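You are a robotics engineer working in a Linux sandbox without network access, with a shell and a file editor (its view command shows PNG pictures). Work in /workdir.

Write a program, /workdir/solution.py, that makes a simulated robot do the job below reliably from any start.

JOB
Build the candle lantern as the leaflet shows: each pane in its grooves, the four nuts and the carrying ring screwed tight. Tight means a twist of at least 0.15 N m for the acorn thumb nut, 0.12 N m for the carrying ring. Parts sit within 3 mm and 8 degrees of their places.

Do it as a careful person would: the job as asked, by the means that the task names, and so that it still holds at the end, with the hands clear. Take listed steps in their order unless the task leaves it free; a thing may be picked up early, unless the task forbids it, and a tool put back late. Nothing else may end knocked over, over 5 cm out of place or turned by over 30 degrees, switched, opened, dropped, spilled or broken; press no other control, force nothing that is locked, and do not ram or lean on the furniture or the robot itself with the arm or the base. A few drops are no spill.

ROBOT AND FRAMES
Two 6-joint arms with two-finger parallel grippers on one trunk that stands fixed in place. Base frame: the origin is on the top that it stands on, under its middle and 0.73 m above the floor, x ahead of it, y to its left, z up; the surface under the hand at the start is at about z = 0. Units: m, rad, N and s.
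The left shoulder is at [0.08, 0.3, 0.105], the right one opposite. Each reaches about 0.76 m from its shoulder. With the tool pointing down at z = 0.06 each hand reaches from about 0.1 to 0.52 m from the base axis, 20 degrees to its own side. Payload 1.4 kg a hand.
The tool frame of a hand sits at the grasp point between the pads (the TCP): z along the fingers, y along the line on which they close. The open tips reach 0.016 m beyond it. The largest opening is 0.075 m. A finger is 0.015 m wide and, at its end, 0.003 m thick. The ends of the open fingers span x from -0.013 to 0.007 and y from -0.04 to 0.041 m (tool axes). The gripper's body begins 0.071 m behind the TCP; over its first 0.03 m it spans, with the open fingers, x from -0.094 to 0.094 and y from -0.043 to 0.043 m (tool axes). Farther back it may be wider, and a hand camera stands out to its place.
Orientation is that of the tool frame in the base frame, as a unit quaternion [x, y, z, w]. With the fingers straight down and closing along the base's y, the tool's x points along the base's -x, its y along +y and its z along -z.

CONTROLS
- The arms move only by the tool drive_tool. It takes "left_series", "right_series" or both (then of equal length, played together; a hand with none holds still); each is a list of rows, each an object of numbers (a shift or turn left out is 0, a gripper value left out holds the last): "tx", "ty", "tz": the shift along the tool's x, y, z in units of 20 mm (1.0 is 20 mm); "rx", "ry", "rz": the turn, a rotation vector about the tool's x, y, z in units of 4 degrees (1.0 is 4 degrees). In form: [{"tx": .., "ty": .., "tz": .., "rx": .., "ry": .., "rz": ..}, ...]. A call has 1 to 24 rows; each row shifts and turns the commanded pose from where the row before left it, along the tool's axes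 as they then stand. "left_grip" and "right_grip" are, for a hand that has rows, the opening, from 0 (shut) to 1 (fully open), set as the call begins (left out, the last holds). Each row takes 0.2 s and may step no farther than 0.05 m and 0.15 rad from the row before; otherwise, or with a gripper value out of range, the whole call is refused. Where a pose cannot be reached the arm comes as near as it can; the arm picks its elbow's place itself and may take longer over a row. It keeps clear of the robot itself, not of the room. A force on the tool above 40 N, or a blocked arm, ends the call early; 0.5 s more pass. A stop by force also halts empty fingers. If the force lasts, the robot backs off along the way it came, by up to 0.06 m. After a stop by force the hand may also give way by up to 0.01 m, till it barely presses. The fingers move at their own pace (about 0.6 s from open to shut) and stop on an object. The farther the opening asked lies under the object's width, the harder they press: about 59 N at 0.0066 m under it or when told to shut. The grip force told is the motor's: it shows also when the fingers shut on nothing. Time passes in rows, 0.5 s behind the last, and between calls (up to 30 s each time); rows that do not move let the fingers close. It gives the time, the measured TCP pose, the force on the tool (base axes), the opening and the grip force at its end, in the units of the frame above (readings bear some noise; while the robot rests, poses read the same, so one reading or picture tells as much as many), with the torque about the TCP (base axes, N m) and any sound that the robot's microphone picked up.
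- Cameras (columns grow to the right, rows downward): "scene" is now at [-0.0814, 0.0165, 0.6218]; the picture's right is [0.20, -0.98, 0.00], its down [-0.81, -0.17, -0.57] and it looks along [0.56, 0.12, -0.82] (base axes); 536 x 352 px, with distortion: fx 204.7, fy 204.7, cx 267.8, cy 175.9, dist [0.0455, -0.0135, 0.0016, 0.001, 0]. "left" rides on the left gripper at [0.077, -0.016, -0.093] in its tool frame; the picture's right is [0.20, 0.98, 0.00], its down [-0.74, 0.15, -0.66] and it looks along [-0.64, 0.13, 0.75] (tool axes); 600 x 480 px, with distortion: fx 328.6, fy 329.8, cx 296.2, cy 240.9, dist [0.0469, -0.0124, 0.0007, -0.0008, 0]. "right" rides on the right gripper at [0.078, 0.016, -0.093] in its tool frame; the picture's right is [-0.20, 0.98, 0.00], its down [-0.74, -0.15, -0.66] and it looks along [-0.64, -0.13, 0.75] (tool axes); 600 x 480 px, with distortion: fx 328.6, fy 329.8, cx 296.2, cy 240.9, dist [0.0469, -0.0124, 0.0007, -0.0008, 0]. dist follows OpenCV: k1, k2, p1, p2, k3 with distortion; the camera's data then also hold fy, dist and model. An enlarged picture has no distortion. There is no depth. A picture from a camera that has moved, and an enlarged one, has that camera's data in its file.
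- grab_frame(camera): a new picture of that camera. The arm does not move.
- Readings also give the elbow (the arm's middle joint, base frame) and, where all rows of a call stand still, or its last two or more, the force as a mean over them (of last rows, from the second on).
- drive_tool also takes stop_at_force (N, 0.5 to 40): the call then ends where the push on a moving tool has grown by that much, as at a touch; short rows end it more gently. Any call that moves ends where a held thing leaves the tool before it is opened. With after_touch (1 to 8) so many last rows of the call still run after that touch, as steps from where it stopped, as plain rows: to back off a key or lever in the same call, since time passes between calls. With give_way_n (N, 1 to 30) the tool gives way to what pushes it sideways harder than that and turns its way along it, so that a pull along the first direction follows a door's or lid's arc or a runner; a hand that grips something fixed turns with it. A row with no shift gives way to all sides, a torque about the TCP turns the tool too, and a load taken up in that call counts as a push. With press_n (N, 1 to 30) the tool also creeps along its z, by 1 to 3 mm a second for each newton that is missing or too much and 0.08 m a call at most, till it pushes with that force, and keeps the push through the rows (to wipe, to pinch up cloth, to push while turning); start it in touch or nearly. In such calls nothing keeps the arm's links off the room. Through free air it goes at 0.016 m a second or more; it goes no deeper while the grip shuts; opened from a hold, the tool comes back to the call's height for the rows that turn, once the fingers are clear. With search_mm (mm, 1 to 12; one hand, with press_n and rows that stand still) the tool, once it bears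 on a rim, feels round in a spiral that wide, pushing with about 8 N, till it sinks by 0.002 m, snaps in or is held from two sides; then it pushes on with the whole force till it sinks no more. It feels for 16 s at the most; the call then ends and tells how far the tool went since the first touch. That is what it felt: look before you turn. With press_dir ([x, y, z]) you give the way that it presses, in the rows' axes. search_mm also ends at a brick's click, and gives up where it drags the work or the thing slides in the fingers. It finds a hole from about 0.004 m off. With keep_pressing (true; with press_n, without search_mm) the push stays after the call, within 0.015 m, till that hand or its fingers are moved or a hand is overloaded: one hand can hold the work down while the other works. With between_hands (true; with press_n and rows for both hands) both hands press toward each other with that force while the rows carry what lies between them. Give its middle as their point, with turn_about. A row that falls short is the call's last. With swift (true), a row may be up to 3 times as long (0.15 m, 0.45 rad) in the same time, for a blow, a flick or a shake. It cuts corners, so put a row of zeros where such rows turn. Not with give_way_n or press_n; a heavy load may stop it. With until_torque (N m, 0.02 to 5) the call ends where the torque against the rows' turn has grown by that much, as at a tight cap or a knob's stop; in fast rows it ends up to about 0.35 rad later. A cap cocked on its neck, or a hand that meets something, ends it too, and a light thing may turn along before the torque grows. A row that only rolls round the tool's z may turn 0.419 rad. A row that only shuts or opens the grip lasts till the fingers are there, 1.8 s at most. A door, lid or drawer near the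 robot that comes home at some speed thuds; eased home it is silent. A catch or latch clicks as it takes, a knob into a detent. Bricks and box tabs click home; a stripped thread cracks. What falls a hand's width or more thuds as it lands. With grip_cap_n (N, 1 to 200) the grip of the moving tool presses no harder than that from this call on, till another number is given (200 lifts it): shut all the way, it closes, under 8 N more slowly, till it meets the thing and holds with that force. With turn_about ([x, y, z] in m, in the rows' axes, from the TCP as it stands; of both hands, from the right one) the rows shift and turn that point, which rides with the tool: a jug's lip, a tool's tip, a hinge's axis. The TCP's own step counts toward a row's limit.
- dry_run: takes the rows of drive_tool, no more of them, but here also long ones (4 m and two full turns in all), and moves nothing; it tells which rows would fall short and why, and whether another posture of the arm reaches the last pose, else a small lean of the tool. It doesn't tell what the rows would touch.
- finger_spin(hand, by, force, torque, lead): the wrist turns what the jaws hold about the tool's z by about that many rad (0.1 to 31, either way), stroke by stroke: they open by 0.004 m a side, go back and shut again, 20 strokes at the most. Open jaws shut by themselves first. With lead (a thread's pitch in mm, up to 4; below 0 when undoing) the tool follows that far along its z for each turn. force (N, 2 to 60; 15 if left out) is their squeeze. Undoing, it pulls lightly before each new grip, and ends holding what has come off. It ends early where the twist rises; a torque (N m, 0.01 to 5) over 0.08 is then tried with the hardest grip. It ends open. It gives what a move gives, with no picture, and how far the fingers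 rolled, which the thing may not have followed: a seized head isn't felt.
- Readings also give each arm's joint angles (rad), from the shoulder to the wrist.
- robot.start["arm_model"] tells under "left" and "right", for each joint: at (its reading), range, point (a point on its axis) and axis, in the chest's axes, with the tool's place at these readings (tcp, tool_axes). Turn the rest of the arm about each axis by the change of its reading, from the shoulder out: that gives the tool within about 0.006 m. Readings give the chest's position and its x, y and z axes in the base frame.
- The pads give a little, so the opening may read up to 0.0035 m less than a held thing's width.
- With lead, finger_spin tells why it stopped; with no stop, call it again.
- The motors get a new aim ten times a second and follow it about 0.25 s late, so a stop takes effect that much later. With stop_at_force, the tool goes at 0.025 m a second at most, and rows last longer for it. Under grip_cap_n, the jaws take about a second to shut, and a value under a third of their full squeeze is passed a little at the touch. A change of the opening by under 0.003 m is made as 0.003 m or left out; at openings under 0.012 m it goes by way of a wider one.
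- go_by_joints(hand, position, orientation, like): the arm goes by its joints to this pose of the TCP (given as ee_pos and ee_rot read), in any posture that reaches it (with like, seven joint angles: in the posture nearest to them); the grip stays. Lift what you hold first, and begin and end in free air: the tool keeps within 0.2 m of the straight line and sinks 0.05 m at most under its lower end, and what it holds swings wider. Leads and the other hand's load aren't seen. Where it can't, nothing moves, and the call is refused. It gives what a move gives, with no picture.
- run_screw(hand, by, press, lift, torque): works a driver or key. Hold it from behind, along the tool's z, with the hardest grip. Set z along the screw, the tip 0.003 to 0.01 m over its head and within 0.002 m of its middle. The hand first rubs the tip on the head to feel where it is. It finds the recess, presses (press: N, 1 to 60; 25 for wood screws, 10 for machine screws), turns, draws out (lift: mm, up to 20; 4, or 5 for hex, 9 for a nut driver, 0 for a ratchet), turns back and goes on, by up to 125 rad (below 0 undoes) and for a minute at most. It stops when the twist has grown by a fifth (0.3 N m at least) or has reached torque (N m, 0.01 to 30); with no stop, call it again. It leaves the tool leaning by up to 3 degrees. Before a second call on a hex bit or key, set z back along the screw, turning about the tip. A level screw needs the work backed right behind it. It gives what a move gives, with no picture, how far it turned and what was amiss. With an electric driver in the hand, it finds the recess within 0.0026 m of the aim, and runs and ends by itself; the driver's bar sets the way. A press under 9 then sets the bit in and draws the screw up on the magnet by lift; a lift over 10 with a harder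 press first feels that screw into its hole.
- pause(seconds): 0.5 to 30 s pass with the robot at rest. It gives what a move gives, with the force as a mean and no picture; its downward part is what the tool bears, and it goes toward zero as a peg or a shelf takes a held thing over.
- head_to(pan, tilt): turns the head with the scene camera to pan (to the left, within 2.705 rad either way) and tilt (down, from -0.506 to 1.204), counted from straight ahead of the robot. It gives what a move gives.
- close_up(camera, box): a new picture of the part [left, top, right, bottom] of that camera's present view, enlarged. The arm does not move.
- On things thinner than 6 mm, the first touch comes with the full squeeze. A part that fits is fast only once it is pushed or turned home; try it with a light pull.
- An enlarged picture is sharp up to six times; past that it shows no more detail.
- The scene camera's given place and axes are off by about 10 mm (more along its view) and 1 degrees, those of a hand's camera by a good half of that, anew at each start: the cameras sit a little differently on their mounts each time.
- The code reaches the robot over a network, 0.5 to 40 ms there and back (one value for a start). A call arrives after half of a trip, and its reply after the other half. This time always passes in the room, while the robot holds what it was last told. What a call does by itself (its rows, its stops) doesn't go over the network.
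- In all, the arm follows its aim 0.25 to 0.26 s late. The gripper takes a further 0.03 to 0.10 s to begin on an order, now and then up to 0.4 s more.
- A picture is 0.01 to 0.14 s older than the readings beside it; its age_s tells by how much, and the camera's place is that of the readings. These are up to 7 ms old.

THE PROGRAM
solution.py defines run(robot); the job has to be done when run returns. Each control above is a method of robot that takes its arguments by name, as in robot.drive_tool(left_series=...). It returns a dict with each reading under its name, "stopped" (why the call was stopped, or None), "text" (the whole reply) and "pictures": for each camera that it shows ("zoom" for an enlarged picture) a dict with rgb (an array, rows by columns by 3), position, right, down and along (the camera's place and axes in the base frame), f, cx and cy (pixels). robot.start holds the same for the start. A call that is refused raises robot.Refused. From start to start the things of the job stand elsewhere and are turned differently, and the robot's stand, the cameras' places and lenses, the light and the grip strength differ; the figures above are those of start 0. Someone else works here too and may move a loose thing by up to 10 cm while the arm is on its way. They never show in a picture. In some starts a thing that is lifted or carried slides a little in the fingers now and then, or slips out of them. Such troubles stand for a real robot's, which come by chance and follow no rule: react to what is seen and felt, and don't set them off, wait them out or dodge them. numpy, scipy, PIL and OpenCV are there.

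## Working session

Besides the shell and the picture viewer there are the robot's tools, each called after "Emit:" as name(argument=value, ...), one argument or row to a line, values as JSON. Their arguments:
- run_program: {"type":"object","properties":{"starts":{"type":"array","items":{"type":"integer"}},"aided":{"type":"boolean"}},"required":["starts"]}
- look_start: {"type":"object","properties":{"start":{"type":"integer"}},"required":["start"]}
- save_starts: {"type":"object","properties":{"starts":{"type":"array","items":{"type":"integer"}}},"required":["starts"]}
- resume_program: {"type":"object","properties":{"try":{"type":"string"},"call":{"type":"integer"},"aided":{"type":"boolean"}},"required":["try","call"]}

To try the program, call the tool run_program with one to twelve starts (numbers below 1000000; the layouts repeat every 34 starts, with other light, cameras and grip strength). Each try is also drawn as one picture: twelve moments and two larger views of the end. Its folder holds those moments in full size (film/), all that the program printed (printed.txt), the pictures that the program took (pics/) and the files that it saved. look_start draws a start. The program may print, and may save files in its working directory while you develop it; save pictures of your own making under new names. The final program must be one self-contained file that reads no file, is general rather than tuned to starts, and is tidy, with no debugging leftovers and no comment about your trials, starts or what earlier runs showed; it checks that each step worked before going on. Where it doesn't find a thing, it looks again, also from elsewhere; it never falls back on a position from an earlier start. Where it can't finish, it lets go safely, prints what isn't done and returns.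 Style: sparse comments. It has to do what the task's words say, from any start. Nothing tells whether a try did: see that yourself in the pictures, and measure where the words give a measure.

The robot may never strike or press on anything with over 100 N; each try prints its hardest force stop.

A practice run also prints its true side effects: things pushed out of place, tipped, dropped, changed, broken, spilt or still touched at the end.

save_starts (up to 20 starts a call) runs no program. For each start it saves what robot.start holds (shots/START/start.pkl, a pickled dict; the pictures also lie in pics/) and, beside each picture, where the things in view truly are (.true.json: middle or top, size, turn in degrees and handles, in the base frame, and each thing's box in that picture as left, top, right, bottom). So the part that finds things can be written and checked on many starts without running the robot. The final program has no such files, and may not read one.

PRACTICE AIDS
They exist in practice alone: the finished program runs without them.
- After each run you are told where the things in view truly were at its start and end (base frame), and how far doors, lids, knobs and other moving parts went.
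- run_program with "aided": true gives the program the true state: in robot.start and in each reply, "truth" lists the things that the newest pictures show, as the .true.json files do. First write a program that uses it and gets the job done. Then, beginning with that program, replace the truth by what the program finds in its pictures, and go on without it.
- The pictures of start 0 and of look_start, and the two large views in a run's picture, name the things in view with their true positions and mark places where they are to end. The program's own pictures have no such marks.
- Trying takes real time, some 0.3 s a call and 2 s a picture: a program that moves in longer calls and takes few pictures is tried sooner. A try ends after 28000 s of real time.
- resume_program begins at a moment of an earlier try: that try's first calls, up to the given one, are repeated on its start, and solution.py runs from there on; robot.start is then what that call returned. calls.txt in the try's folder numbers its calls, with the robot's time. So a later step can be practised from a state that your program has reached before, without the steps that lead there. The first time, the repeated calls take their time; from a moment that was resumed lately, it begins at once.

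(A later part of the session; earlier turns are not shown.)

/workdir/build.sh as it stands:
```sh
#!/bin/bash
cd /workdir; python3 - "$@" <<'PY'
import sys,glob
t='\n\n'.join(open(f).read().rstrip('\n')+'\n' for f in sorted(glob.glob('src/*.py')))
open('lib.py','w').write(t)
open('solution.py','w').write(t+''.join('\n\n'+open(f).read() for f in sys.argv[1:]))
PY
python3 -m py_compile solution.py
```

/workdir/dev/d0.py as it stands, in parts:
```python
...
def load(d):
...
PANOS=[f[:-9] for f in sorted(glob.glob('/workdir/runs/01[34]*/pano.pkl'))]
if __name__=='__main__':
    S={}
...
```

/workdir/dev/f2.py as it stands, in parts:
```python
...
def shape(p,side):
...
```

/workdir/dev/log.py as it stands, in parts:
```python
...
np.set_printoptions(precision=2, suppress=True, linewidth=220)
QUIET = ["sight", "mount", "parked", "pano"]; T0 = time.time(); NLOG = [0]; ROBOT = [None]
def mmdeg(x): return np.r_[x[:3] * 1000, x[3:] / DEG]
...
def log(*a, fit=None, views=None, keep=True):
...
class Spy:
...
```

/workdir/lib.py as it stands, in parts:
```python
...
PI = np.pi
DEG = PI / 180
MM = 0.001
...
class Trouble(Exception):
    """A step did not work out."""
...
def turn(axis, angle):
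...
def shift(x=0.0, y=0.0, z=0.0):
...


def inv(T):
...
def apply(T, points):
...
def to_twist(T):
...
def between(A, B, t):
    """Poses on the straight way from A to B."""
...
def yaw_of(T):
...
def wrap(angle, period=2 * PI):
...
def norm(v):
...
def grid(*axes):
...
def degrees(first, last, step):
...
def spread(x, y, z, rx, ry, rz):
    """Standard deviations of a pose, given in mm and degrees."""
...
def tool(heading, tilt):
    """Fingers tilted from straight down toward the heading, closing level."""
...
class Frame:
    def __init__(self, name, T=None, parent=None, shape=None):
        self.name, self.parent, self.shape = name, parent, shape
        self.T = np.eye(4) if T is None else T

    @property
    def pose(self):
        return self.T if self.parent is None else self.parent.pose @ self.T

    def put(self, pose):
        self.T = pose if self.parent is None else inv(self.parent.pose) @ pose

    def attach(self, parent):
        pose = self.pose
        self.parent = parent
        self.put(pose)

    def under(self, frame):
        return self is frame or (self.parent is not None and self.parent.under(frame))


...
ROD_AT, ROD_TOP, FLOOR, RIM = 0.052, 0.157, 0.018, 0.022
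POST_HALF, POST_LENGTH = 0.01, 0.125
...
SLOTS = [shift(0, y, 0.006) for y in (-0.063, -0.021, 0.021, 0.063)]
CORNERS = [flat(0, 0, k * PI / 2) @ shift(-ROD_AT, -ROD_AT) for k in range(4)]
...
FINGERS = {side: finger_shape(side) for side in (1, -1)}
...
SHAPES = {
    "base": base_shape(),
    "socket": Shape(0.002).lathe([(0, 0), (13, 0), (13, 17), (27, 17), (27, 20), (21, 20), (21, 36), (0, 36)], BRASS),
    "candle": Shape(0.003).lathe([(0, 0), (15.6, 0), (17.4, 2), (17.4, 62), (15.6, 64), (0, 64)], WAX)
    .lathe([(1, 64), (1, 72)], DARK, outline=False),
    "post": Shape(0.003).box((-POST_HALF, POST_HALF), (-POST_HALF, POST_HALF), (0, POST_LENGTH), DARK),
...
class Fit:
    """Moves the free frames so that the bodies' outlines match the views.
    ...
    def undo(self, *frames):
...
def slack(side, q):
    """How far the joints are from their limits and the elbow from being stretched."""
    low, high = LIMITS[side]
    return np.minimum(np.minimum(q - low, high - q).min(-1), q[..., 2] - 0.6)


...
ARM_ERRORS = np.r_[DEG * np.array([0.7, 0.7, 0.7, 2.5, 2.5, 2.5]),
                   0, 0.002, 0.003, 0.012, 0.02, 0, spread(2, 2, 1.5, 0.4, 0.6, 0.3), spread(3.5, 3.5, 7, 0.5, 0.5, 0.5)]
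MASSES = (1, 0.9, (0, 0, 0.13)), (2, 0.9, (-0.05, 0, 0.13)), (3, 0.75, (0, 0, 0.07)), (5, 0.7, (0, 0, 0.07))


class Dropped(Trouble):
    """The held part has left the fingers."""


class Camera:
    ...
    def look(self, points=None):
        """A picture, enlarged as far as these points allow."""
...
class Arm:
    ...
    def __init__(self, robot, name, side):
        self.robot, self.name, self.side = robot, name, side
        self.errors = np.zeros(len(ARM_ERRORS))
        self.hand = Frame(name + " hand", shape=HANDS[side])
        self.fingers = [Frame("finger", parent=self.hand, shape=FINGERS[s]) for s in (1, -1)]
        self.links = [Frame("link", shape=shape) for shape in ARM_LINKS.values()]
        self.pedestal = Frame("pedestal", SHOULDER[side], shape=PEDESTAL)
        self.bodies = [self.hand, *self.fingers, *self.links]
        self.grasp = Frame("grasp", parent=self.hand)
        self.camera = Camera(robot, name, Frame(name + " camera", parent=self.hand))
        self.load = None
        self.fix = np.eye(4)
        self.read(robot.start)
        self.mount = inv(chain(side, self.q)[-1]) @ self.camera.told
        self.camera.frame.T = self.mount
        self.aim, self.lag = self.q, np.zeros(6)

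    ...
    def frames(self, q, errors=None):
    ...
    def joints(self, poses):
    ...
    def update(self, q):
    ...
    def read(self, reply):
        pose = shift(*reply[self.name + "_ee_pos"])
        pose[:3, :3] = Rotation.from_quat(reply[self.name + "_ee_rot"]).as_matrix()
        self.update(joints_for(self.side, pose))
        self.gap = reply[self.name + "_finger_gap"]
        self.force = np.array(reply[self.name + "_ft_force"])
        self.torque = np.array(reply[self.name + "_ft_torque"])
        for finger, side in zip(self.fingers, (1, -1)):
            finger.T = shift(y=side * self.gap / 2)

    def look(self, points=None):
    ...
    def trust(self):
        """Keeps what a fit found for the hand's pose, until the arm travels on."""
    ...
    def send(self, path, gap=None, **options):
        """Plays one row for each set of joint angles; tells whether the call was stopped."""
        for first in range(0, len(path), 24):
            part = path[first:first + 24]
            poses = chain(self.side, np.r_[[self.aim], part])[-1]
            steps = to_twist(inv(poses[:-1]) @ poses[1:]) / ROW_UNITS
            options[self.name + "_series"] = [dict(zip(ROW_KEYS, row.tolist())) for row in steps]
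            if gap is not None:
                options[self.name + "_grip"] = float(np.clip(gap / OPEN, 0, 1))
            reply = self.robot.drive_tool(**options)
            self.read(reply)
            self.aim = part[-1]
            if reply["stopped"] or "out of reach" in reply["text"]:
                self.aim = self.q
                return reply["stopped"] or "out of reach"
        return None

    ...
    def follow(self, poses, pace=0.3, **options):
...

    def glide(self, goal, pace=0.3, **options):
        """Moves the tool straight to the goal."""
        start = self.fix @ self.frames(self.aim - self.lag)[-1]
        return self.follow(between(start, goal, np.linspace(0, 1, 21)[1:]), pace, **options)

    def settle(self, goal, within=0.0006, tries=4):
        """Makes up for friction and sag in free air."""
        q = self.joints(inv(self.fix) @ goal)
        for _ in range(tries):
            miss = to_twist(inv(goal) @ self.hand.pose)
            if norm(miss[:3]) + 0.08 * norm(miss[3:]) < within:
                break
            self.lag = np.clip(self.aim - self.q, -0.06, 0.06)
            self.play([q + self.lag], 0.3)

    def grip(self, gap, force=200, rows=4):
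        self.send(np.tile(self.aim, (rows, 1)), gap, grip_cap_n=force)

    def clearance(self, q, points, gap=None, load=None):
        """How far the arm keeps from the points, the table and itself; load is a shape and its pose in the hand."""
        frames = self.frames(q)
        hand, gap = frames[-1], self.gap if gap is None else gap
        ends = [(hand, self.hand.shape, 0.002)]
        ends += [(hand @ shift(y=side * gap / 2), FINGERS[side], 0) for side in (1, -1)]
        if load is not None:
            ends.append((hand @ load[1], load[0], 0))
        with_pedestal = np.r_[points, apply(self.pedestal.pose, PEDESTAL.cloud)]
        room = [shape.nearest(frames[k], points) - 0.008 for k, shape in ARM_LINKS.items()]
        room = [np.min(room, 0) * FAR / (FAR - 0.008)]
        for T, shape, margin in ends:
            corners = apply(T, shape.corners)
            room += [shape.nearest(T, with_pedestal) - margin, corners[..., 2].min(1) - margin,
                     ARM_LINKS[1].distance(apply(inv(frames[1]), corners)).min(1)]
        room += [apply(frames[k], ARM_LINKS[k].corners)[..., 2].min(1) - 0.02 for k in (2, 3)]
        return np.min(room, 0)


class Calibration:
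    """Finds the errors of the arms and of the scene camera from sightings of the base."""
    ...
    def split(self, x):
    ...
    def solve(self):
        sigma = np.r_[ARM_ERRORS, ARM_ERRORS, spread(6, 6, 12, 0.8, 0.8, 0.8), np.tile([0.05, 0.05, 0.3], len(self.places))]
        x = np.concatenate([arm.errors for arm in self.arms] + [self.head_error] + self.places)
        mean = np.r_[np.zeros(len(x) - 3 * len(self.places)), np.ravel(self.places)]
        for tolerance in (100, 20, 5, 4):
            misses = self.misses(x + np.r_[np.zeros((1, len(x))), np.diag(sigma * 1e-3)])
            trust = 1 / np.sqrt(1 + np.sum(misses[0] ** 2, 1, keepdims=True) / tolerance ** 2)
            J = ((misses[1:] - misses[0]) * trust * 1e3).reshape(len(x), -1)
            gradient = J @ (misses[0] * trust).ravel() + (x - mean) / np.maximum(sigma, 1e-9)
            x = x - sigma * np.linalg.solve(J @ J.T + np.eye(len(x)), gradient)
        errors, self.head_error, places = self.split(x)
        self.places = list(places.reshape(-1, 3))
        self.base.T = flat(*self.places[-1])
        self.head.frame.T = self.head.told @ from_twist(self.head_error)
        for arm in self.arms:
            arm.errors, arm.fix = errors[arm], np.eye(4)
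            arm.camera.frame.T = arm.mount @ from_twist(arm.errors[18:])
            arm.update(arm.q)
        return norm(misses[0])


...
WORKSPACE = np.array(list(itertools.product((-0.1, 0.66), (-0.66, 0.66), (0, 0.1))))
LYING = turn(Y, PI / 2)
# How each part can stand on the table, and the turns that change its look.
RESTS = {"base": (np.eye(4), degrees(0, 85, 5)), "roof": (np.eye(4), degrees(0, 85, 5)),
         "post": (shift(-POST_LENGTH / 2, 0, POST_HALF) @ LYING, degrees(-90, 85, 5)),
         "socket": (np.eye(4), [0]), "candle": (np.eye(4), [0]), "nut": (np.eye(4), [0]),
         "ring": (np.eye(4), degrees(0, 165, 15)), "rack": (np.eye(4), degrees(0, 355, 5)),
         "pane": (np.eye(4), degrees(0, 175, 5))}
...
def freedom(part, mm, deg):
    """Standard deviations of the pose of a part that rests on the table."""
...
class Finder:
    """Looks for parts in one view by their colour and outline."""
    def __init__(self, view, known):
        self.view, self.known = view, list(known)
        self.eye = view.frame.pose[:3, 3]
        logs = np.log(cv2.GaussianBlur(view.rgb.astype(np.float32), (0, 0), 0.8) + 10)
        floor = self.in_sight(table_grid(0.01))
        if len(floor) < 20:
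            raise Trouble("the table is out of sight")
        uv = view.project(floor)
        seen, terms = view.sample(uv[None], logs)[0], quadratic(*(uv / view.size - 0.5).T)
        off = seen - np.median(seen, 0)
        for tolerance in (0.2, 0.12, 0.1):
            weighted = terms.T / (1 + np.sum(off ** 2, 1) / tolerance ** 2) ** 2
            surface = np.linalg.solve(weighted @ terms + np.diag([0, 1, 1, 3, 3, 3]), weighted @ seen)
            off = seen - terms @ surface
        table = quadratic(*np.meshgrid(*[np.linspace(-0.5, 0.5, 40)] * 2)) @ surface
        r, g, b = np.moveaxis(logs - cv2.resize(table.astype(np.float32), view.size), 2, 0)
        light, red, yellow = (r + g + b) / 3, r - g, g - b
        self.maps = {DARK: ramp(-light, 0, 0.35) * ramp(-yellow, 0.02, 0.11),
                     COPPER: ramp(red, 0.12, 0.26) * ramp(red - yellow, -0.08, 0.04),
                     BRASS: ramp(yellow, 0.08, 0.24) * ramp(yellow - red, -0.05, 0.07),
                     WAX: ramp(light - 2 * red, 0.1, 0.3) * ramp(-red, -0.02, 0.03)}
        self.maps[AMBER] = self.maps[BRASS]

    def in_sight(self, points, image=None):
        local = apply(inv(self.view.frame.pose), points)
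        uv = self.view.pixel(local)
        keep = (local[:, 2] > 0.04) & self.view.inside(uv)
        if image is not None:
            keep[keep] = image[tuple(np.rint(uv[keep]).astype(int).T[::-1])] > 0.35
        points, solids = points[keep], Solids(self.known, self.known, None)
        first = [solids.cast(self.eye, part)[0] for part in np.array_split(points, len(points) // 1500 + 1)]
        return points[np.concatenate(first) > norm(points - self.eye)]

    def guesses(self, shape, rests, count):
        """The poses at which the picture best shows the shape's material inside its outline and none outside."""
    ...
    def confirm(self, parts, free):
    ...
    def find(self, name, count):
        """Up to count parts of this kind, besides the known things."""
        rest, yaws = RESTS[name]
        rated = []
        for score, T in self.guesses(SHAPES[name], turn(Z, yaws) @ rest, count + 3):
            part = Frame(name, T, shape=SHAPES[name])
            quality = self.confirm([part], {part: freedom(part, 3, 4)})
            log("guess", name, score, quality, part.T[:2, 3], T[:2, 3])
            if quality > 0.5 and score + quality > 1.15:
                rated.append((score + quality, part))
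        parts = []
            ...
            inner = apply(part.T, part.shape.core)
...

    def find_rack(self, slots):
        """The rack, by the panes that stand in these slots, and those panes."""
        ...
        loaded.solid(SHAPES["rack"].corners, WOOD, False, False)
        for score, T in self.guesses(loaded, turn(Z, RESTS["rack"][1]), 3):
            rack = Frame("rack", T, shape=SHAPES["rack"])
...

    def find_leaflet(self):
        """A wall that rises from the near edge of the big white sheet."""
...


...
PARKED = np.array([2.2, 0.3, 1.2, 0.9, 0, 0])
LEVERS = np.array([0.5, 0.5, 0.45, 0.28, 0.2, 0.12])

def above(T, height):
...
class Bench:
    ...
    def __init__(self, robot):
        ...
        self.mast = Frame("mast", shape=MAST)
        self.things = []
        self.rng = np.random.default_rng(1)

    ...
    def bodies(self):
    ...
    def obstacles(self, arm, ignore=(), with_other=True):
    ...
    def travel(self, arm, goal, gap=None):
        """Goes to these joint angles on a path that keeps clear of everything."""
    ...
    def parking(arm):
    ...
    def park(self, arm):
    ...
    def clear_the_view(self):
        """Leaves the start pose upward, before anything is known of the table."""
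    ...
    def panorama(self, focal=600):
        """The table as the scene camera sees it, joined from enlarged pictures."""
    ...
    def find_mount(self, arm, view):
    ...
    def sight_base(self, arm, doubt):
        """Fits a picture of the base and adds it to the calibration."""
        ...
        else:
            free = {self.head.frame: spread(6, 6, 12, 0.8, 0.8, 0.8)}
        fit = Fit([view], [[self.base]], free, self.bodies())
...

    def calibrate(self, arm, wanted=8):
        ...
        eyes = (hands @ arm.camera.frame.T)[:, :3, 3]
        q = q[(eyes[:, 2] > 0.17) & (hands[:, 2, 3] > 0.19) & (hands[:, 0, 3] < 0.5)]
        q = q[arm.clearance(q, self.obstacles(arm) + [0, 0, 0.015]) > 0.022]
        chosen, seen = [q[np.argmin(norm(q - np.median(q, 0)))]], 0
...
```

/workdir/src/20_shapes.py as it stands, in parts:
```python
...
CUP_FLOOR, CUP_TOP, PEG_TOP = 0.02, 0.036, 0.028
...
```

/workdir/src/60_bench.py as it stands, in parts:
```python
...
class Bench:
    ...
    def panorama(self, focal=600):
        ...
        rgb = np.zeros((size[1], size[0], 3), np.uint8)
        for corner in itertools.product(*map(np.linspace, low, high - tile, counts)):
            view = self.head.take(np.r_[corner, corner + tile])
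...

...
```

```bash
cd /workdir && python3 - <<'EOF'
s=open('src/50_detect.py').read()
s=s.replace("        self.eye = view.frame.pose[:3, 3]\n","")
s=s.replace("    def in_sight(","""    @property
    def eye(self):
        return self.view.frame.pose[:3, 3]

    def in_sight(""")
a=s.index("        for score, T in self.guesses(loaded");b=s.index("    def find_leaflet")
s=s[:a]+'''        best, found = 1.0, []
        for score, T in self.guesses(loaded, turn(Z, RESTS["rack"][1]), 3):
            rack = Frame("rack", T, shape=SHAPES["rack"])
            panes = [Frame("pane", slot, rack, SHAPES["pane"]) for slot in slots]
            free = {rack: freedom(rack, 4, 3), **{pane: IN_SLOT for pane in panes}}
            quality = self.confirm([rack] + panes, free)
            log("guess", "rack", score, quality, rack.T[:2, 3])
            if score + quality > best:
                best, found = score + quality, [rack] + panes
        self.known += found
        return found

'''+s[b:]
s=s.replace("LYING = turn(Y, PI / 2)\n","LYING = shift(-POST_LENGTH / 2, 0, POST_HALF) @ turn(Y, PI / 2)\nIN_SLOT = spread(0.7, 0.4, 0.1, 2.5, 0.2, 0.3)\n").replace("(shift(-POST_LENGTH / 2, 0, POST_HALF) @ LYING, degrees","(LYING, degrees")
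s=s.replace(", T[:2, 3])",")")
open('src/50_detect.py','w').write(s)

s=open('src/40_arm.py').read()
s=s.replace("spread(2, 2, 1.5, 0.4, 0.6, 0.3)","spread(5, 5, 3, 0.6, 0.6, 0.6)")
s=s.replace('''class Dropped(Trouble):
    """The held part has left the fingers."""
''','''class Lost(Trouble):
    """A thing is not where it was thought to be."""
''')
s=s.replace('''            self.aim = part[-1]
            if reply["stopped"] or "out of reach" in reply["text"]:
                self.aim = self.q
                return reply["stopped"] or "out of reach"
''','''            stopped = reply["stopped"] or ("out of reach" in reply["text"] and "out of reach")
            self.aim = self.q if stopped else part[-1]
            if self.load and (self.gap < self.held_gap - 0.0025 or self.squeeze < 0.5):
                raise Lost(f"the {self.load.name} slipped out of the fingers")
            if stopped:
                return stopped
''')
s=s.replace('''        self.force = np.array(''','''        self.squeeze = reply[self.name + "_finger_force"]
        self.force = np.array(''')
s=s.replace("        self.load = None\n","        self.load, self.held_gap = None, 0\n")
s=s.replace("def grip(self, gap, force=200, rows=4):","def grip(self, gap, force=200, rows=2):")
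s=s.replace('''    def clearance(self, q, points, gap=None, load=None):
        """How far the arm keeps from the points, the table and itself; load is a shape and its pose in the hand."""''','''    def clearance(self, q, points, gap=None, load=None, headroom=0):
        """How far the arm keeps from the points, the table and itself.

        load is a shape and its pose in the hand; headroom is granted under the fingers.
        """''')
s=s.replace("ends += [(hand @ shift(y=side * gap / 2), FINGERS[side], 0)","ends += [(shift(z=headroom) @ hand @ shift(y=side * gap / 2), FINGERS[side], 0)")
open('src/40_arm.py','w').write(s)

s=open('src/35_kin.py').read()
s=s.replace('''    """How far the joints are from their limits and the elbow from being stretched."""''','''    """How far the joints are from their limits and the arm from being stretched or leaning far back."""''')
s=s.replace("q[..., 2] - 0.6)","np.minimum(q[..., 2] - 0.6, q[..., 1] + 0.85))")
open('src/35_kin.py','w').write(s)

s=open('src/60_bench.py').read()
s=s.replace("        self.things = []\n","        self.base, self.things = None, []\n        self.calibration = None\n")
s=s.replace("        q = q[(eyes[:, 2] > 0.17) & (hands[:, 2, 3] > 0.19) & (hands[:, 0, 3] < 0.5)]\n","        q = q[(eyes[:, 2] > 0.12) & (hands[:, 2, 3] > 0.08) & (hands[:, 0, 3] < 0.5) & (q[:, 1] > -0.6)]\n")
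s=s.replace("self.obstacles(arm) + [0, 0, 0.015]) > 0.022]","np.vstack([self.obstacles(arm) + d for d in NUDGES])) > 0.022]")
s=s.replace("LEVERS =","NUDGES = np.array([(0.02, 0, 0.02), (-0.01, 0.017, 0.02), (-0.01, -0.017, 0.02)])\nLEVERS =",1)
s+='''
    def loose(self, name):
        return [f for f in self.things if f.name == name and (f.parent is None or f.parent.name == "rack")]

    def seated(self, name):
        return [f for f in self.things if f.name == name and f.parent is self.base]

    def survey(self):
        """Finds the base and everything that is neither built in nor held."""
        for arm in self.arms:
            self.park(arm)
        slots = [SLOTS[np.argmin([norm((slot - f.T)[:3, 3]) for slot in SLOTS])] for f in self.loose("pane") if f.parent]
        racks = self.loose("rack")
        self.things = [f for f in self.things if f.parent is not None and f.parent.name != "rack"]
        lantern = [f for f in self.things if f.parent is self.base]
        finder = Finder(self.panorama(), [f for f in self.bodies() if f not in lantern])
        self.things += finder.find_leaflet() + [self.find_base(finder, lantern)]
        self.things += (finder.find_rack(slots if racks else SLOTS) if slots or not racks else []) or racks
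        for name, count in COUNTS.items():
            missing = count - sum(f.name == name for f in self.things)
            if missing > 0:
                self.things += finder.find(name, missing)
        log("survey", {name: len(self.loose(name)) for name in COUNTS})

    def find_base(self, finder, lantern):
        view = finder.view
        if self.base is None:
            found = finder.find("base", 1)
            if not found:
                raise Trouble("the lantern base is nowhere to be seen")
            self.base = found[0]
            Fit([view], [found], {self.head.frame: HEAD_ERRORS, self.base: freedom(self.base, 3, 2)})
            return self.base
        base, before = self.base, self.base.T
        for k in range(2):
            places = [before] if k == 0 else [T @ turn(Z, a) for _, T in finder.guesses(base.shape, turn(Z, RESTS["base"][1]), 2)
                                              for a in degrees(0, 270, 90)]
            rated = []
            for base.T in places:
                quality = finder.confirm([base] + lantern, {base: freedom(base, 3, 2)})
                rated.append((quality - 0.03 * abs(wrap(yaw_of(base.T) - yaw_of(before))), base.T))
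            quality, base.T = max(rated, key=lambda item: item[0], default=(0, before))
            if quality > 0.6:
                finder.known += [base] + lantern
                return base
        base.T = before
        raise Trouble("the lantern is nowhere to be seen")
'''
s=s.replace("free = {self.head.frame: spread(6, 6, 12, 0.8, 0.8, 0.8)}","free = {self.head.frame: HEAD_ERRORS}")
open('src/60_bench.py','w').write(s)
s=open('src/40_arm.py').read()
s=s.replace("MASSES =","HEAD_ERRORS = spread(6, 6, 12, 0.8, 0.8, 0.8)\nMASSES =",1).replace("ARM_ERRORS, spread(6, 6, 12, 0.8, 0.8, 0.8), np.tile","ARM_ERRORS, HEAD_ERRORS, np.tile")
open('src/40_arm.py','w').write(s)
s=open('src/50_detect.py').read()
s=s.replace("# How each part can stand",'COUNTS = {"roof": 1, "pane": 4, "post": 4, "socket": 1, "candle": 1, "ring": 1, "nut": 4}\n# How each part can stand')
open('src/50_detect.py','w').write(s)
EOF
cat > src/70_handle.py <<'EOF'
# ---------------------------------------------------------- handling parts

HOVER = 0.045
ROUND = turn(Z, degrees(0, 345, 15))
TWO_WAYS = turn(Z, degrees(0, 180, 180))


class Hold:
    """The ways to hold one kind of part: poses of the tool in the part's frame."""

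    def __init__(self, grips, symmetry, width, gap, force, play):
        self.grips, self.symmetry = grips, symmetry
        self.width, self.gap, self.force, self.play = width * MM, gap * MM, force, play


def pinch(height, tilt, depth, along=0.0):
    """Tool poses that put the point this far beyond the TCP at this height of the part (mm)."""
    return shift(np.multiply(along, MM), 0, np.multiply(height, MM)) @ tool(0, tilt) @ shift(z=-depth * MM)


HOLDS = {
    "socket": Hold(pinch(30.5, degrees(0, 50, 5), 8), ROUND, 42, 52, 25, spread(1.5, 0.4, 1.5, 0.7, 2, 0.7)),
    "candle": Hold(pinch(54, degrees(0, 60, 5), 5), ROUND, 35, 46, 25, spread(1.5, 0.4, 1.5, 0.7, 2, 0.7)),
    "post": Hold(inv(LYING) @ pinch(11.5, grid(degrees(-40, 50, 5), [0, 22, 44])[0], 7, grid(degrees(-40, 50, 5), [0, 22, 44])[1]),
                 np.array([np.eye(4), shift(z=POST_LENGTH) @ turn(X, PI)]), 20, 32, 45, spread(1.5, 0.3, 1.5, 0.4, 2, 0.4)),
    "pane": Hold(pinch(108, degrees(-50, 50, 5), 2), TWO_WAYS, 3, 22, 30, spread(2, 0.3, 2, 0.5, 2, 0.7)),
    "roof": Hold(pinch(59.5, degrees(0, 50, 5), 0), ROUND, 40, 54, 59, spread(1.5, 0.4, 1.5, 0.7, 3, 0.7)),
    "nut": Hold(pinch(14, degrees(0, 50, 5), 5), ROUND, 22, 34, 20, spread(1.5, 0.4, 1.5, 0.7, 2, 0.7)),
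    "ring": Hold(pinch(42, degrees(-50, 55, 5), 2), TWO_WAYS, 9, 26, 25, spread(1.5, 0.3, 1.5, 0.5, 2, 0.7)),
}


def stacked(poses, top, step=0.015):
    """The poses on the way up from each pose."""
    return above(poses[..., None, :, :], np.linspace(0, top, int(top / step) + 2))


class Handler(Bench):
    """Picks parts up and sets them down."""

    def ease(self, arm, ways, gap, ignore):
        """How comfortably the hand can follow each way: below 0.2 not at all, 1 well."""
        q = arm.joints(ways)
        score = np.minimum(slack(arm.side, q).min(-1) / 0.3, 1.5)
        score[abs(np.diff(q, axis=-2)).max((-1, -2)) > 1] = -1
        good = score > 0.2
        if good.any():
            room = arm.clearance(q[good].reshape(-1, 6), self.obstacles(arm, ignore, False), gap, headroom=0.008)
            room = room.reshape(good.sum(), -1).min(1) / 0.012
            score[good] = 0.9 * np.minimum(score[good], room) + 0.05 * (score[good] + room)
        return score

    def best_grips(self, arm, part, poses, top):
        """For each grip, the ease at the best of these poses of the part, and which that is."""
        hold = HOLDS[part.name]
        score = self.ease(arm, stacked(poses[:, None] @ hold.grips, top), hold.gap, [part])
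        return score.max(0), score.argmax(0)

    def plan(self, part, source, targets, top):
        """The best arm, grip, symmetry at the source, and target."""
        hold, plans = HOLDS[part.name], []
        for arm in self.arms:
            first, way = self.best_grips(arm, part, source @ hold.symmetry, HOVER)
            if first.max() > 0.2:
                second, target = self.best_grips(arm, part, targets, top)
                score = np.minimum(np.minimum(first, second), 1) + 0.05 * np.minimum(second, 1.5) * (first > 0.2)
                k = score.argmax()
                plans.append((score[k], arm, hold.grips[k], hold.symmetry[way[k]], targets[target[k]]))
        return max(plans, key=lambda p: p[0], default=(0, None, None, None, None))

    def outline_points(self, part, margin):
        corners = apply(part.pose, part.shape.cloud)
        return np.vstack([corners + margin * d for d in np.r_[np.eye(3), -np.eye(3)]])

    def locate(self, arm, part, doubt=5):
        """Finds a resting part anew with the hand's camera."""
        view = arm.look(self.outline_points(part, 2 * doubt * MM))
        fit = Fit([view], [[part]], {part: freedom(part, doubt, 3), arm.hand: spread(1.5, 1.5, 1.5, 0.4, 0.4, 0.4)}, self.bodies())
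        log("locate", part.name, fit.quality(part), mmdeg((fit.x * fit.sigmas)[:6]), mmdeg((fit.x * fit.sigmas)[6:]), fit=fit)
        if fit.quality(part) < 0.5:
            fit.undo()
            raise Lost(f"the {part.name} is not where it was")
        arm.trust()

    def reach(self, arm, goal, gap=None):
        """Travels to a tool pose, sending the other arm away if it is near."""
        q, other = arm.joints(goal), self.other(arm)
        near = np.vstack([apply(f.pose, f.shape.corners) for f in other.bodies])
        if norm(near - goal[:3, 3]).min() < 0.3:
            self.park(other)
        self.travel(arm, q, gap)

    def pick(self, arm, part, grip):
        hold = HOLDS[part.name]
        self.reach(arm, above(part.pose @ grip, HOVER), hold.gap)
        self.locate(arm, part)
        arm.glide(above(part.pose @ grip, 0.03))
        self.locate(arm, part, 2)
        arm.settle(above(part.pose @ grip, 0.03))
        arm.glide(part.pose @ grip)
        arm.settle(part.pose @ grip, 0.001)
        log("at grip", mmdeg(to_twist(inv(part.pose @ grip) @ arm.hand.pose)))
        self.close_on(arm, part)

    def close_on(self, arm, part):
        hold = HOLDS[part.name]
        arm.grip(0, hold.force)
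        log("gripped", part.name, arm.gap * 1000, arm.squeeze)
        if not hold.width - 0.005 < arm.gap < hold.width + 0.002:
            arm.grip(hold.gap)
            self.rise(arm, HOVER)
            raise Lost(f"the fingers missed the {part.name}")
        part.attach(arm.grasp)
        part.T = shift(y=-apply(part.T, part.shape.core)[Y]) @ part.T
        arm.load, arm.held_gap = part, arm.gap

    def let_go(self, arm, parent=None):
        part, arm.load = arm.load, None
        part.attach(parent)
        arm.grasp.T = np.eye(4)
        arm.grip(HOLDS[part.name].gap)

    def rise(self, arm, height, pace=0.4):
        """Goes straight up as far as the arm can, by this height at most."""
        way = stacked(arm.commanded, height, 0.005)
        way = way[np.cumprod(slack(arm.side, arm.joints(way)) > 0.03, dtype=bool)]
        if len(way) > 1:
            arm.follow(way, pace)

    def inspect(self, arm, focus, doubt=1.0):
        """Fits the held part and the lantern in the pictures of the hand's and the scene camera."""
        part = arm.load
        lantern = [self.base] + [f for f in self.things if f.parent is self.base]
        points = np.vstack([apply(f.pose, f.shape.cloud) for f in lantern + [part]])
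        near = points[norm(points - focus) < 0.125]
        views = [arm.look(near), self.head.look(points)]
        free = {arm.grasp: doubt * HOLDS[part.name].play, arm.hand: doubt * spread(1.5, 1.5, 1.5, 0.4, 0.4, 0.4),
                self.base: freedom(self.base, doubt, 0.5 * doubt), self.head.frame: spread(0.3, 0.3, 0.5, 0.05, 0.05, 0.05)}
        fit = Fit(views, [[part], lantern], free, self.bodies())
        log("inspect", part.name, [round(fit.quality(*g, view=v), 2) for g in ([part], lantern) for v in views],
            *map(mmdeg, (fit.x * fit.sigmas).reshape(-1, 6)[:3]), fit=fit)
        if fit.quality(part) < 0.4 or fit.quality(*lantern) < 0.4:
            fit.undo()
            return False
        fit.undo(self.head.frame)
        arm.trust()
        return True

    def hand_for(self, arm, pose):
        """The tool pose that puts the held part at this pose."""
        return pose @ inv(arm.grasp.T @ arm.load.T)

    def line_up(self, arm, seat, height, within):
        """Brings the held part to this height over its seat, which is given in the base's frame."""
        for attempt in range(5):
            arm.settle(self.hand_for(arm, self.base.pose @ above(seat, height)), 0.0004)
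            focus = (self.base.pose @ above(seat, height))[:3, 3]
            if not self.inspect(arm, focus) and not self.inspect(arm, focus, 5):
                raise Lost(f"the {arm.load.name} or the lantern is not where it was")
            miss = to_twist(inv(self.base.pose @ above(seat, height)) @ arm.load.pose)
            log("miss", mmdeg(miss))
            if norm(miss[:2]) < within and abs(miss[2]) < 0.002 and norm(miss[3:]) < 0.8 * DEG:
                return

    def depth(self, arm, seat):
        """How far the held part is above its seat."""
        return (inv(self.base.pose @ seat) @ arm.load.pose)[2, 3]

    def lower(self, arm, seat, height, pace=0.1, **options):
        stopped = arm.glide(self.hand_for(arm, self.base.pose @ above(seat, height)), pace, **options)
        log("lowered", height * 1000, mmdeg(to_twist(inv(self.base.pose @ seat) @ arm.load.pose)), arm.force, stopped)
        return self.depth(arm, seat)

    def insert(self, arm, seat, entry):
        """Lowers the held part into its seat; it meets its guide at the entry height."""
        self.line_up(arm, seat, entry + 0.014, 0.002)
        for attempt in range(4):
            self.line_up(arm, seat, entry + 0.004, 0.0005)
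            if self.lower(arm, seat, entry - 0.007) < entry - 0.0035:
                break
            self.lower(arm, seat, entry + 0.006)
        else:
            raise Trouble(f"the {arm.load.name} does not go in")
        return self.lower(arm, seat, -0.004, 0.2, stop_at_force=20)

    def fetch(self, part, seats, top):
        """Picks the part up and carries it to this height over one of its seats."""
        score, arm, grip, way, target = self.plan(part, part.pose, self.base.pose @ seats, top)
        log("plan", part.name, score, arm and arm.name)
        if score < 0.2:
            raise Trouble(f"no arm can bring the {part.name} to its place")
        seat = inv(self.base.pose) @ target
        part.T = part.T @ way
        self.pick(arm, part, grip)
        self.rise(arm, 0.13)
        self.reach(arm, self.hand_for(arm, self.base.pose @ above(seat, top)))
        return arm, seat
EOF
python3 - <<'EOF'
s=open('/workdir/src/40_arm.py').read()
s=s.replace('''    def glide(self, goal, pace=0.3, **options):
        """Moves the tool straight to the goal."""
        start = self.fix @ self.frames(self.aim - self.lag)[-1]
        return self.follow(between(start, goal,''','''    @property
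    def commanded(self):
        return self.fix @ self.frames(self.aim - self.lag)[-1]

    def glide(self, goal, pace=0.3, **options):
        """Moves the tool straight to the goal."""
        return self.follow(between(self.commanded, goal,''')
s=s.replace('''        q = self.joints(inv(self.fix) @ goal)
        for _ in range(tries):''','''        q = self.joints(inv(self.fix) @ goal)
        if norm((goal - self.commanded)[:3, 3]) > 0.004:
            self.glide(goal)
        for _ in range(tries):''')
open('/workdir/src/40_arm.py','w').write(s)
EOF
cat > src/80_job.py <<'EOF'
# ------------------------------------------------------------------ the job

class Builder(Handler):
    def prepare(self):
        self.clear_the_view()
        self.survey()
        self.calibration = Calibration(self.arms, self.head, self.base)
        for arm in self.arms:
            self.find_mount(arm, arm.camera.whole)
        self.sight_base(None, 1)
        for arm in self.arms:
            self.calibrate(arm)
            self.park(arm)
        self.survey()

    def fit_round(self, name, floor, entry):
        """Lowers the socket or the candle between the rods."""
        top = ROD_TOP + 0.015 - floor
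        arm, seat = self.fetch(self.loose(name)[0], above(ROUND, floor), top)
        self.line_up(arm, seat, top, 0.002)
        self.insert(arm, seat, entry - floor)
        self.let_go(arm, self.base)
        self.rise(arm, top)
EOF
cat >> dev/log.py <<'EOF'
class _P(pickle.Pickler):
    def persistent_id(s, o):
        if isinstance(o, Spy): return ("robot",)
        if isinstance(o, type) and globals().get(o.__name__) is o and o.__module__ == Frame.__module__: return ("cls", o.__name__)
        if isinstance(o, Shape):
            for n, v in globals().items():
                if v is o: return ("g", n)
                if isinstance(v, dict) and n.isupper():
                    for k, w in v.items():
                        if w is o: return ("d", n, k)
class _U(pickle.Unpickler):
    def persistent_load(s, p): return ROBOT[0] if p[0] == "robot" else globals()[p[1]] if p[0] != "d" else globals()[p[1]][p[2]]
def checkpoint(b, name):
    for c in [b.head] + [a.camera for a in b.arms]: c.whole.tones = None
    with open(f"ck_{ROBOT[0].n}.pkl", "wb") as f: _P(f).dump(b)
    print("CHECKPOINT", name, "call", ROBOT[0].n, "clock", ROBOT[0].last["clock"], flush=True)
def restore(run, call):
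    ROBOT[0].n = call
    with open(f"/workdir/runs/{run}/ck_{call}.pkl", "rb") as f: return _U(f).load()
def guarded(f):
    def run(robot):
        import traceback
        try: f(Spy(robot))
        except Exception: print(traceback.format_exc()[-900:])
    return run
EOF
sed -i 's/^QUIET = \[/QUIET = ["guess", /' dev/log.py
cat > dev/p1.py <<'EOF'
from d0 import *
import lib,time,sys
lib.log=lambda *a,**k:0
class Fake:
    def __init__(s,n): s.start=pickle.load(open(f'/workdir/shots/{n}/start.pkl','rb'))
def world(d):
    v,th,D=load(d);b=Builder(Fake(d.split('start')[-1]))
    for a in b.arms:a.update(b.parking(a));a.aim=a.q
    b.base=[t for t in th if t.name=='base'][0];F=Finder(v,[])
    for t in th:
        if t.name=='post':t.T=t.T
    th=[t for t in th if t.name not in('ring','pane')];F.known+=th
    b.things=th+F.find_leaflet()+F.find_rack(SLOTS)+F.find('ring',1)
    return b
def tilt(T): return round(float(np.arctan2(T[0,2],-T[2,2])/DEG))
if __name__=='__main__':
  for d in PANOS:
    b=world(d);o=[];t0=time.process_time()
    for n,seats,top in(('socket',above(ROUND,FLOOR),.154),('candle',above(ROUND,FLOOR+.02),.134),('roof',above(ROUND[::6],.143),.03)):
        p=b.loose(n)[0];s,arm,g,w,t=b.plan(p,p.pose,b.base.pose@seats,top);o.append(f'{n} {s:.2f} {arm and arm.name[0]} {tilt(g) if arm else 0}')
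    for p in b.loose('post'):
        s,arm,g,w,t=b.plan(p,p.pose,np.vstack([b.base.pose@above(c,FLOOR)@ROUND for c in CORNERS[:1]]),.153);o.append(f'post {s:.2f} {arm and arm.name[0]} {tilt(g) if arm else 0}')
    print(d[-7:],' | '.join(o),'%.1fs'%(time.process_time()-t0))
EOF
./build.sh; cd dev; python3 p1.py
```

```text
start11 socket 0.75 r 25 | candle 1.06 r 30 | roof 1.07 r 40 | post 0.79 l 95 | post 0.96 l 90 | post 0.94 l 90 | post 0.91 l 95 1.5s
start14 socket 0.74 l 25 | candle 0.50 r 25 | roof 1.07 r 35 | post 0.83 l 75 | post 0.69 l 75 | post 0.74 l 75 | post 0.84 l 75 1.3s
_start3 socket 0.76 r 25 | candle 0.89 l 35 | roof 1.07 l 40 | post 0.60 r 50 | post 0.43 l 85 | post 0.35 l 85 | post 0.19 l 90 1.4s
_start5 socket 0.76 r 25 | candle 1.06 r 30 | roof 1.07 l 40 | post -0.29 l 90 | post -0.41 l 100 | post 0.62 l 65 | post 0.18 l 95 1.8s
_start0 socket 0.77 l 30 | candle 1.05 l 35 | roof 1.07 r 45 | post 0.20 l 90 | post 0.21 l 95 | post 0.82 l 60 | post 0.83 l 50 1.0s
start10 socket 0.78 l 30 | candle 1.06 r 30 | roof 1.07 l 50 | post 0.44 l 95 | post 0.69 l 90 | post 0.96 l 90 | post 0.96 l 90 1.3s
start13 socket 0.76 r 25 | candle 1.06 r 30 | roof 1.07 r 45 | post 0.89 l 85 | post 0.94 l 90 | post 0.31 l 95 | post 0.91 l 85 1.7s
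start16 socket 0.77 l 30 | candle 1.01 l 30 | roof 1.07 l 35 | post 0.74 l 60 | post 0.46 l 60 | post 0.37 l 65 | post 0.23 l 85 2.5s
start17 socket 0.45 l 30 | candle 1.05 r 35 | roof 1.07 l 35 | post 0.79 l 85 | post -0.84 l 60 | post 0.46 r 55 | post 0.86 l 80 2.3s
start18 socket 0.78 l 30 | candle 1.05 l 30 | roof 1.07 l 40 | post 0.16 l 90 | post 0.96 l 90 | post 0.14 l 90 | post 0.96 l 90 1.1s
_start2 socket 0.75 l 25 | candle 1.05 r 35 | roof 1.07 l 45 | post 0.80 l 80 | post 0.13 l 85 | post 0.86 l 80 | post 0.85 l 80 0.8s
_start4 socket 0.75 r 25 | candle 1.06 r 30 | roof 1.07 r 50 | post 0.73 l 90 | post 0.32 l 95 | post 0.96 l 90 | post 0.96 l 90 1.5s
_start7 socket 0.74 r 25 | candle 0.48 l 40 | roof 1.07 l 50 | post 0.71 r 60 | post 0.96 l 90 | post 0.95 l 90 | post 0.19 l 90 1.8s
_start9 socket 0.75 r 25 | candle 1.06 r 30 | roof 1.07 l 50 | post 0.90 r 85 | post 0.41 l 95 | post 0.93 l 90 | post 0.96 l 90 1.2s
```

```bash
cd /workdir && cat > dev/r3.py <<'EOF'
@guarded
def run(robot):
    b = Builder(robot); b.prepare()
    log("calibrated", b.misses, b.base.T[:2, 3], yaw_of(b.base.T) / DEG)
    checkpoint(b, "prepared")
    b.fit_round("socket", FLOOR, PEG_TOP); checkpoint(b, "socket")
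    b.fit_round("candle", FLOOR + CUP_FLOOR, FLOOR + CUP_TOP); checkpoint(b, "candle")
EOF
./build.sh dev/log.py dev/r3.py
```

```text
(no output)
```

Emit:
run_program(
  starts=[11],
)

```text
start 11: the program ran to its end; ended at 14 s after 8 calls; force stops 0; side effects: none; picture: runs/015_start11/film.png
truly, at the start (base frame, m): lantern base middle [0.392, -0.148, 0.079], turned 5.0 degrees; candle socket middle [0.29, 0.012, 0.018], turned 174.0 degrees; wax candle middle [0.176, 0.03, 0.032], turned -136.0 degrees; grooved corner post middle [0.428, 0.154, 0.01], turned -106.0 degrees; amber pane middle [0.166, -0.448, 0.067], turned -59.0 degrees; grooved corner post middle [0.247, 0.19, 0.01], turned -101.0 degrees; amber pane middle [0.207, -0.424, 0.067], turned -59.0 degrees; grooved corner post middle [0.361, 0.243, 0.01], turned -90.0 degrees; grooved corner post middle [0.429, 0.313, 0.01], turned -126.0 degrees; amber pane middle [0.274, -0.383, 0.067], turned -59.0 degrees; lantern roof middle [0.47, 0.022, 0.037], turned -9.0 degrees; acorn thumb nut middle [0.461, -0.387, 0.015], turned -39.0 degrees; acorn thumb nut middle [0.165, -0.197, 0.015], turned -52.0 degrees; acorn thumb nut middle [0.44, -0.295, 0.015], turned -114.0 degrees; acorn thumb nut middle [0.536, -0.298, 0.015], turned 80.0 degrees; carrying ring middle [0.238, -0.252, 0.029], turned -167.0 degrees
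truly, at the end (base frame, m): lantern base middle [0.392, -0.148, 0.079], turned 5.0 degrees; candle socket middle [0.29, 0.012, 0.018], turned 174.0 degrees; wax candle middle [0.176, 0.03, 0.032], turned -136.0 degrees; grooved corner post middle [0.428, 0.154, 0.01], turned -106.0 degrees; amber pane middle [0.166, -0.448, 0.067], turned -59.0 degrees; grooved corner post middle [0.247, 0.19, 0.01], turned -101.0 degrees; amber pane middle [0.207, -0.424, 0.067], turned -59.0 degrees; grooved corner post middle [0.361, 0.243, 0.01], turned -90.0 degrees; amber pane middle [0.238, -0.405, 0.067], turned -59.0 degrees; grooved corner post middle [0.429, 0.313, 0.01], turned -126.0 degrees; amber pane middle [0.274, -0.383, 0.067], turned -59.0 degrees; lantern roof middle [0.47, 0.022, 0.037], turned -9.0 degrees; acorn thumb nut middle [0.461, -0.387, 0.015], turned -39.0 degrees; acorn thumb nut middle [0.165, -0.197, 0.015], turned -52.0 degrees; acorn thumb nut middle [0.44, -0.295, 0.015], turned -114.0 degrees; acorn thumb nut middle [0.536, -0.298, 0.015], turned 80.0 degrees
Traceback (most recent call last):
  File "solution.py", line 1615, in run
    try: f(Spy(robot))
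         ~^^^^^^^^^^^^
  File "solution.py", line 1622, in run
    b = Builder(robot); b.prepare()
                        ~~~~~~~~~^^
  File "solution.py", line 1539, in prepare
    self.survey()
    ~~~~~~~~~~~^^
  File "solution.py", line 1301, in survey
    finder = Finder(self.panorama(), [f for f in self.bodies() if f not in lantern])
                    ~~~~~~~~~~~~~^^
  File "solution.py", line 1223, in panorama
    (u0, v0), (u1, v1) = corner.astype(int), (corner + tile).astype(int)
                         ^^^^^^^^^^^^^
AttributeError: 'tuple' object has no attribute 'astype'
```

```bash
cd /workdir && sed -i 's/for corner in itertools.product(\*map(np.linspace, low, high - tile, counts)):/for corner in np.column_stack(grid(*map(np.linspace, low, high - tile, counts))):/' src/60_bench.py && ./build.sh dev/log.py dev/r3.py && python3 -m pyflakes solution.py 2>&1 | head
```

```text
python3.13: No module named pyflakes
```

Emit:
run_program(
  starts=[10],
)

```text
start 10: the program ran to its end; ended at 94 s after 59 calls; force stops 0; side effects: none; picture: runs/016_start10/film.png
truly, at the start (base frame, m): lantern base middle [0.268, -0.002, 0.079], turned -8.0 degrees; candle socket middle [0.192, 0.197, 0.018], turned -44.0 degrees; wax candle middle [0.294, -0.186, 0.032], turned -51.0 degrees; grooved corner post middle [0.424, 0.173, 0.01], turned -105.0 degrees; amber pane middle [0.39, -0.264, 0.067], turned -129.0 degrees; grooved corner post middle [0.338, 0.228, 0.01], turned -93.0 degrees; amber pane middle [0.427, -0.294, 0.067], turned -129.0 degrees; grooved corner post middle [0.277, 0.311, 0.01], turned -91.0 degrees; amber pane middle [0.455, -0.317, 0.067], turned -129.0 degrees; grooved corner post middle [0.231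, 0.391, 0.01], turned -121.0 degrees; amber pane middle [0.488, -0.343, 0.067], turned -129.0 degrees; lantern roof middle [0.442, 0.009, 0.037], turned -169.0 degrees; acorn thumb nut middle [0.501, -0.128, 0.015], turned -146.0 degrees; acorn thumb nut middle [0.23, -0.118, 0.015], turned -79.0 degrees; acorn thumb nut middle [0.555, -0.136, 0.015], turned 123.0 degrees; acorn thumb nut middle [0.351, -0.111, 0.015], turned 69.0 degrees
truly, at the end (base frame, m): lantern base middle [0.268, -0.002, 0.079], turned -8.0 degrees; candle socket middle [0.192, 0.197, 0.018], turned -44.0 degrees; wax candle middle [0.294, -0.186, 0.032], turned -51.0 degrees; grooved corner post middle [0.424, 0.173, 0.01], turned -105.0 degrees; amber pane middle [0.39, -0.264, 0.067], turned -129.0 degrees; grooved corner post middle [0.338, 0.228, 0.01], turned -93.0 degrees; amber pane middle [0.427, -0.294, 0.067], turned -129.0 degrees; grooved corner post middle [0.277, 0.311, 0.01], turned -91.0 degrees; amber pane middle [0.455, -0.317, 0.067], turned -129.0 degrees; grooved corner post middle [0.231, 0.391, 0.01], turned -121.0 degrees; amber pane middle [0.488, -0.343, 0.067], turned -129.0 degrees; lantern roof middle [0.442, 0.009, 0.037], turned -169.0 degrees; acorn thumb nut middle [0.501, -0.128, 0.015], turned -146.0 degrees; acorn thumb nut middle [0.23, -0.118, 0.015], turned -79.0 degrees; acorn thumb nut middle [0.555, -0.136, 0.015], turned 123.0 degrees; acorn thumb nut middle [0.351, -0.111, 0.015], turned 69.0 degrees
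[31 c13 27s cpu12] survey {'roof': 1, 'pane': 4, 'post': 4, 'socket': 1, 'candle': 1, 'ring': 1, 'nut': 4}
[76 c59 121s cpu22] survey {'roof': 1, 'pane': 4, 'post': 4, 'socket': 1, 'candle': 1, 'ring': 1, 'nut': 4}
[77 c59 121s cpu22] calibrated [ 1.76  2.21  1.23  1.81  2.77  1.89  1.73  1.68 15.24  4.36  2.52  1.01  2.4   1.27  1.75  1.37  0.18  2.48  1.11] [ 0.26 -0.  ] 81.508
Traceback (most recent call last):
  File "solution.py", line 1615, in run
    try: f(Spy(robot))
         ~^^^^^^^^^^^^
  File "solution.py", line 1624, in run
    checkpoint(b, "prepared")
    ~~~~~~~~~~^^^^^^^^^^^^^^^
  File "solution.py", line 1608, in checkpoint
    print("CHECKPOINT", name, "call", ROBOT[0].n, "clock", ROBOT[0].last["clock"], flush=True)
                                                           ~~~~~~~~~~~~~^^^^^^^^^
KeyError: 'clock'
```

```bash
cd /workdir && sed -i 's/"clock", ROBOT\[0\].last\["clock"\], //' dev/log.py && tail -3 runs/016_start10/calls.txt | cut -c1-200 && cat > dev/r4.py <<'EOF'
@guarded
def run(robot):
    b = restore("016_start10", 59)
    b.fit_round("socket", FLOOR, PEG_TOP); checkpoint(b, "socket")
    b.fit_round("candle", FLOOR + CUP_FLOOR, FLOOR + CUP_TOP); checkpoint(b, "candle")
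EOF
./build.sh dev/log.py dev/r4.py
```

```text
57 93.5 s close_up
58 93.6 s close_up
59 93.7 s close_up
```

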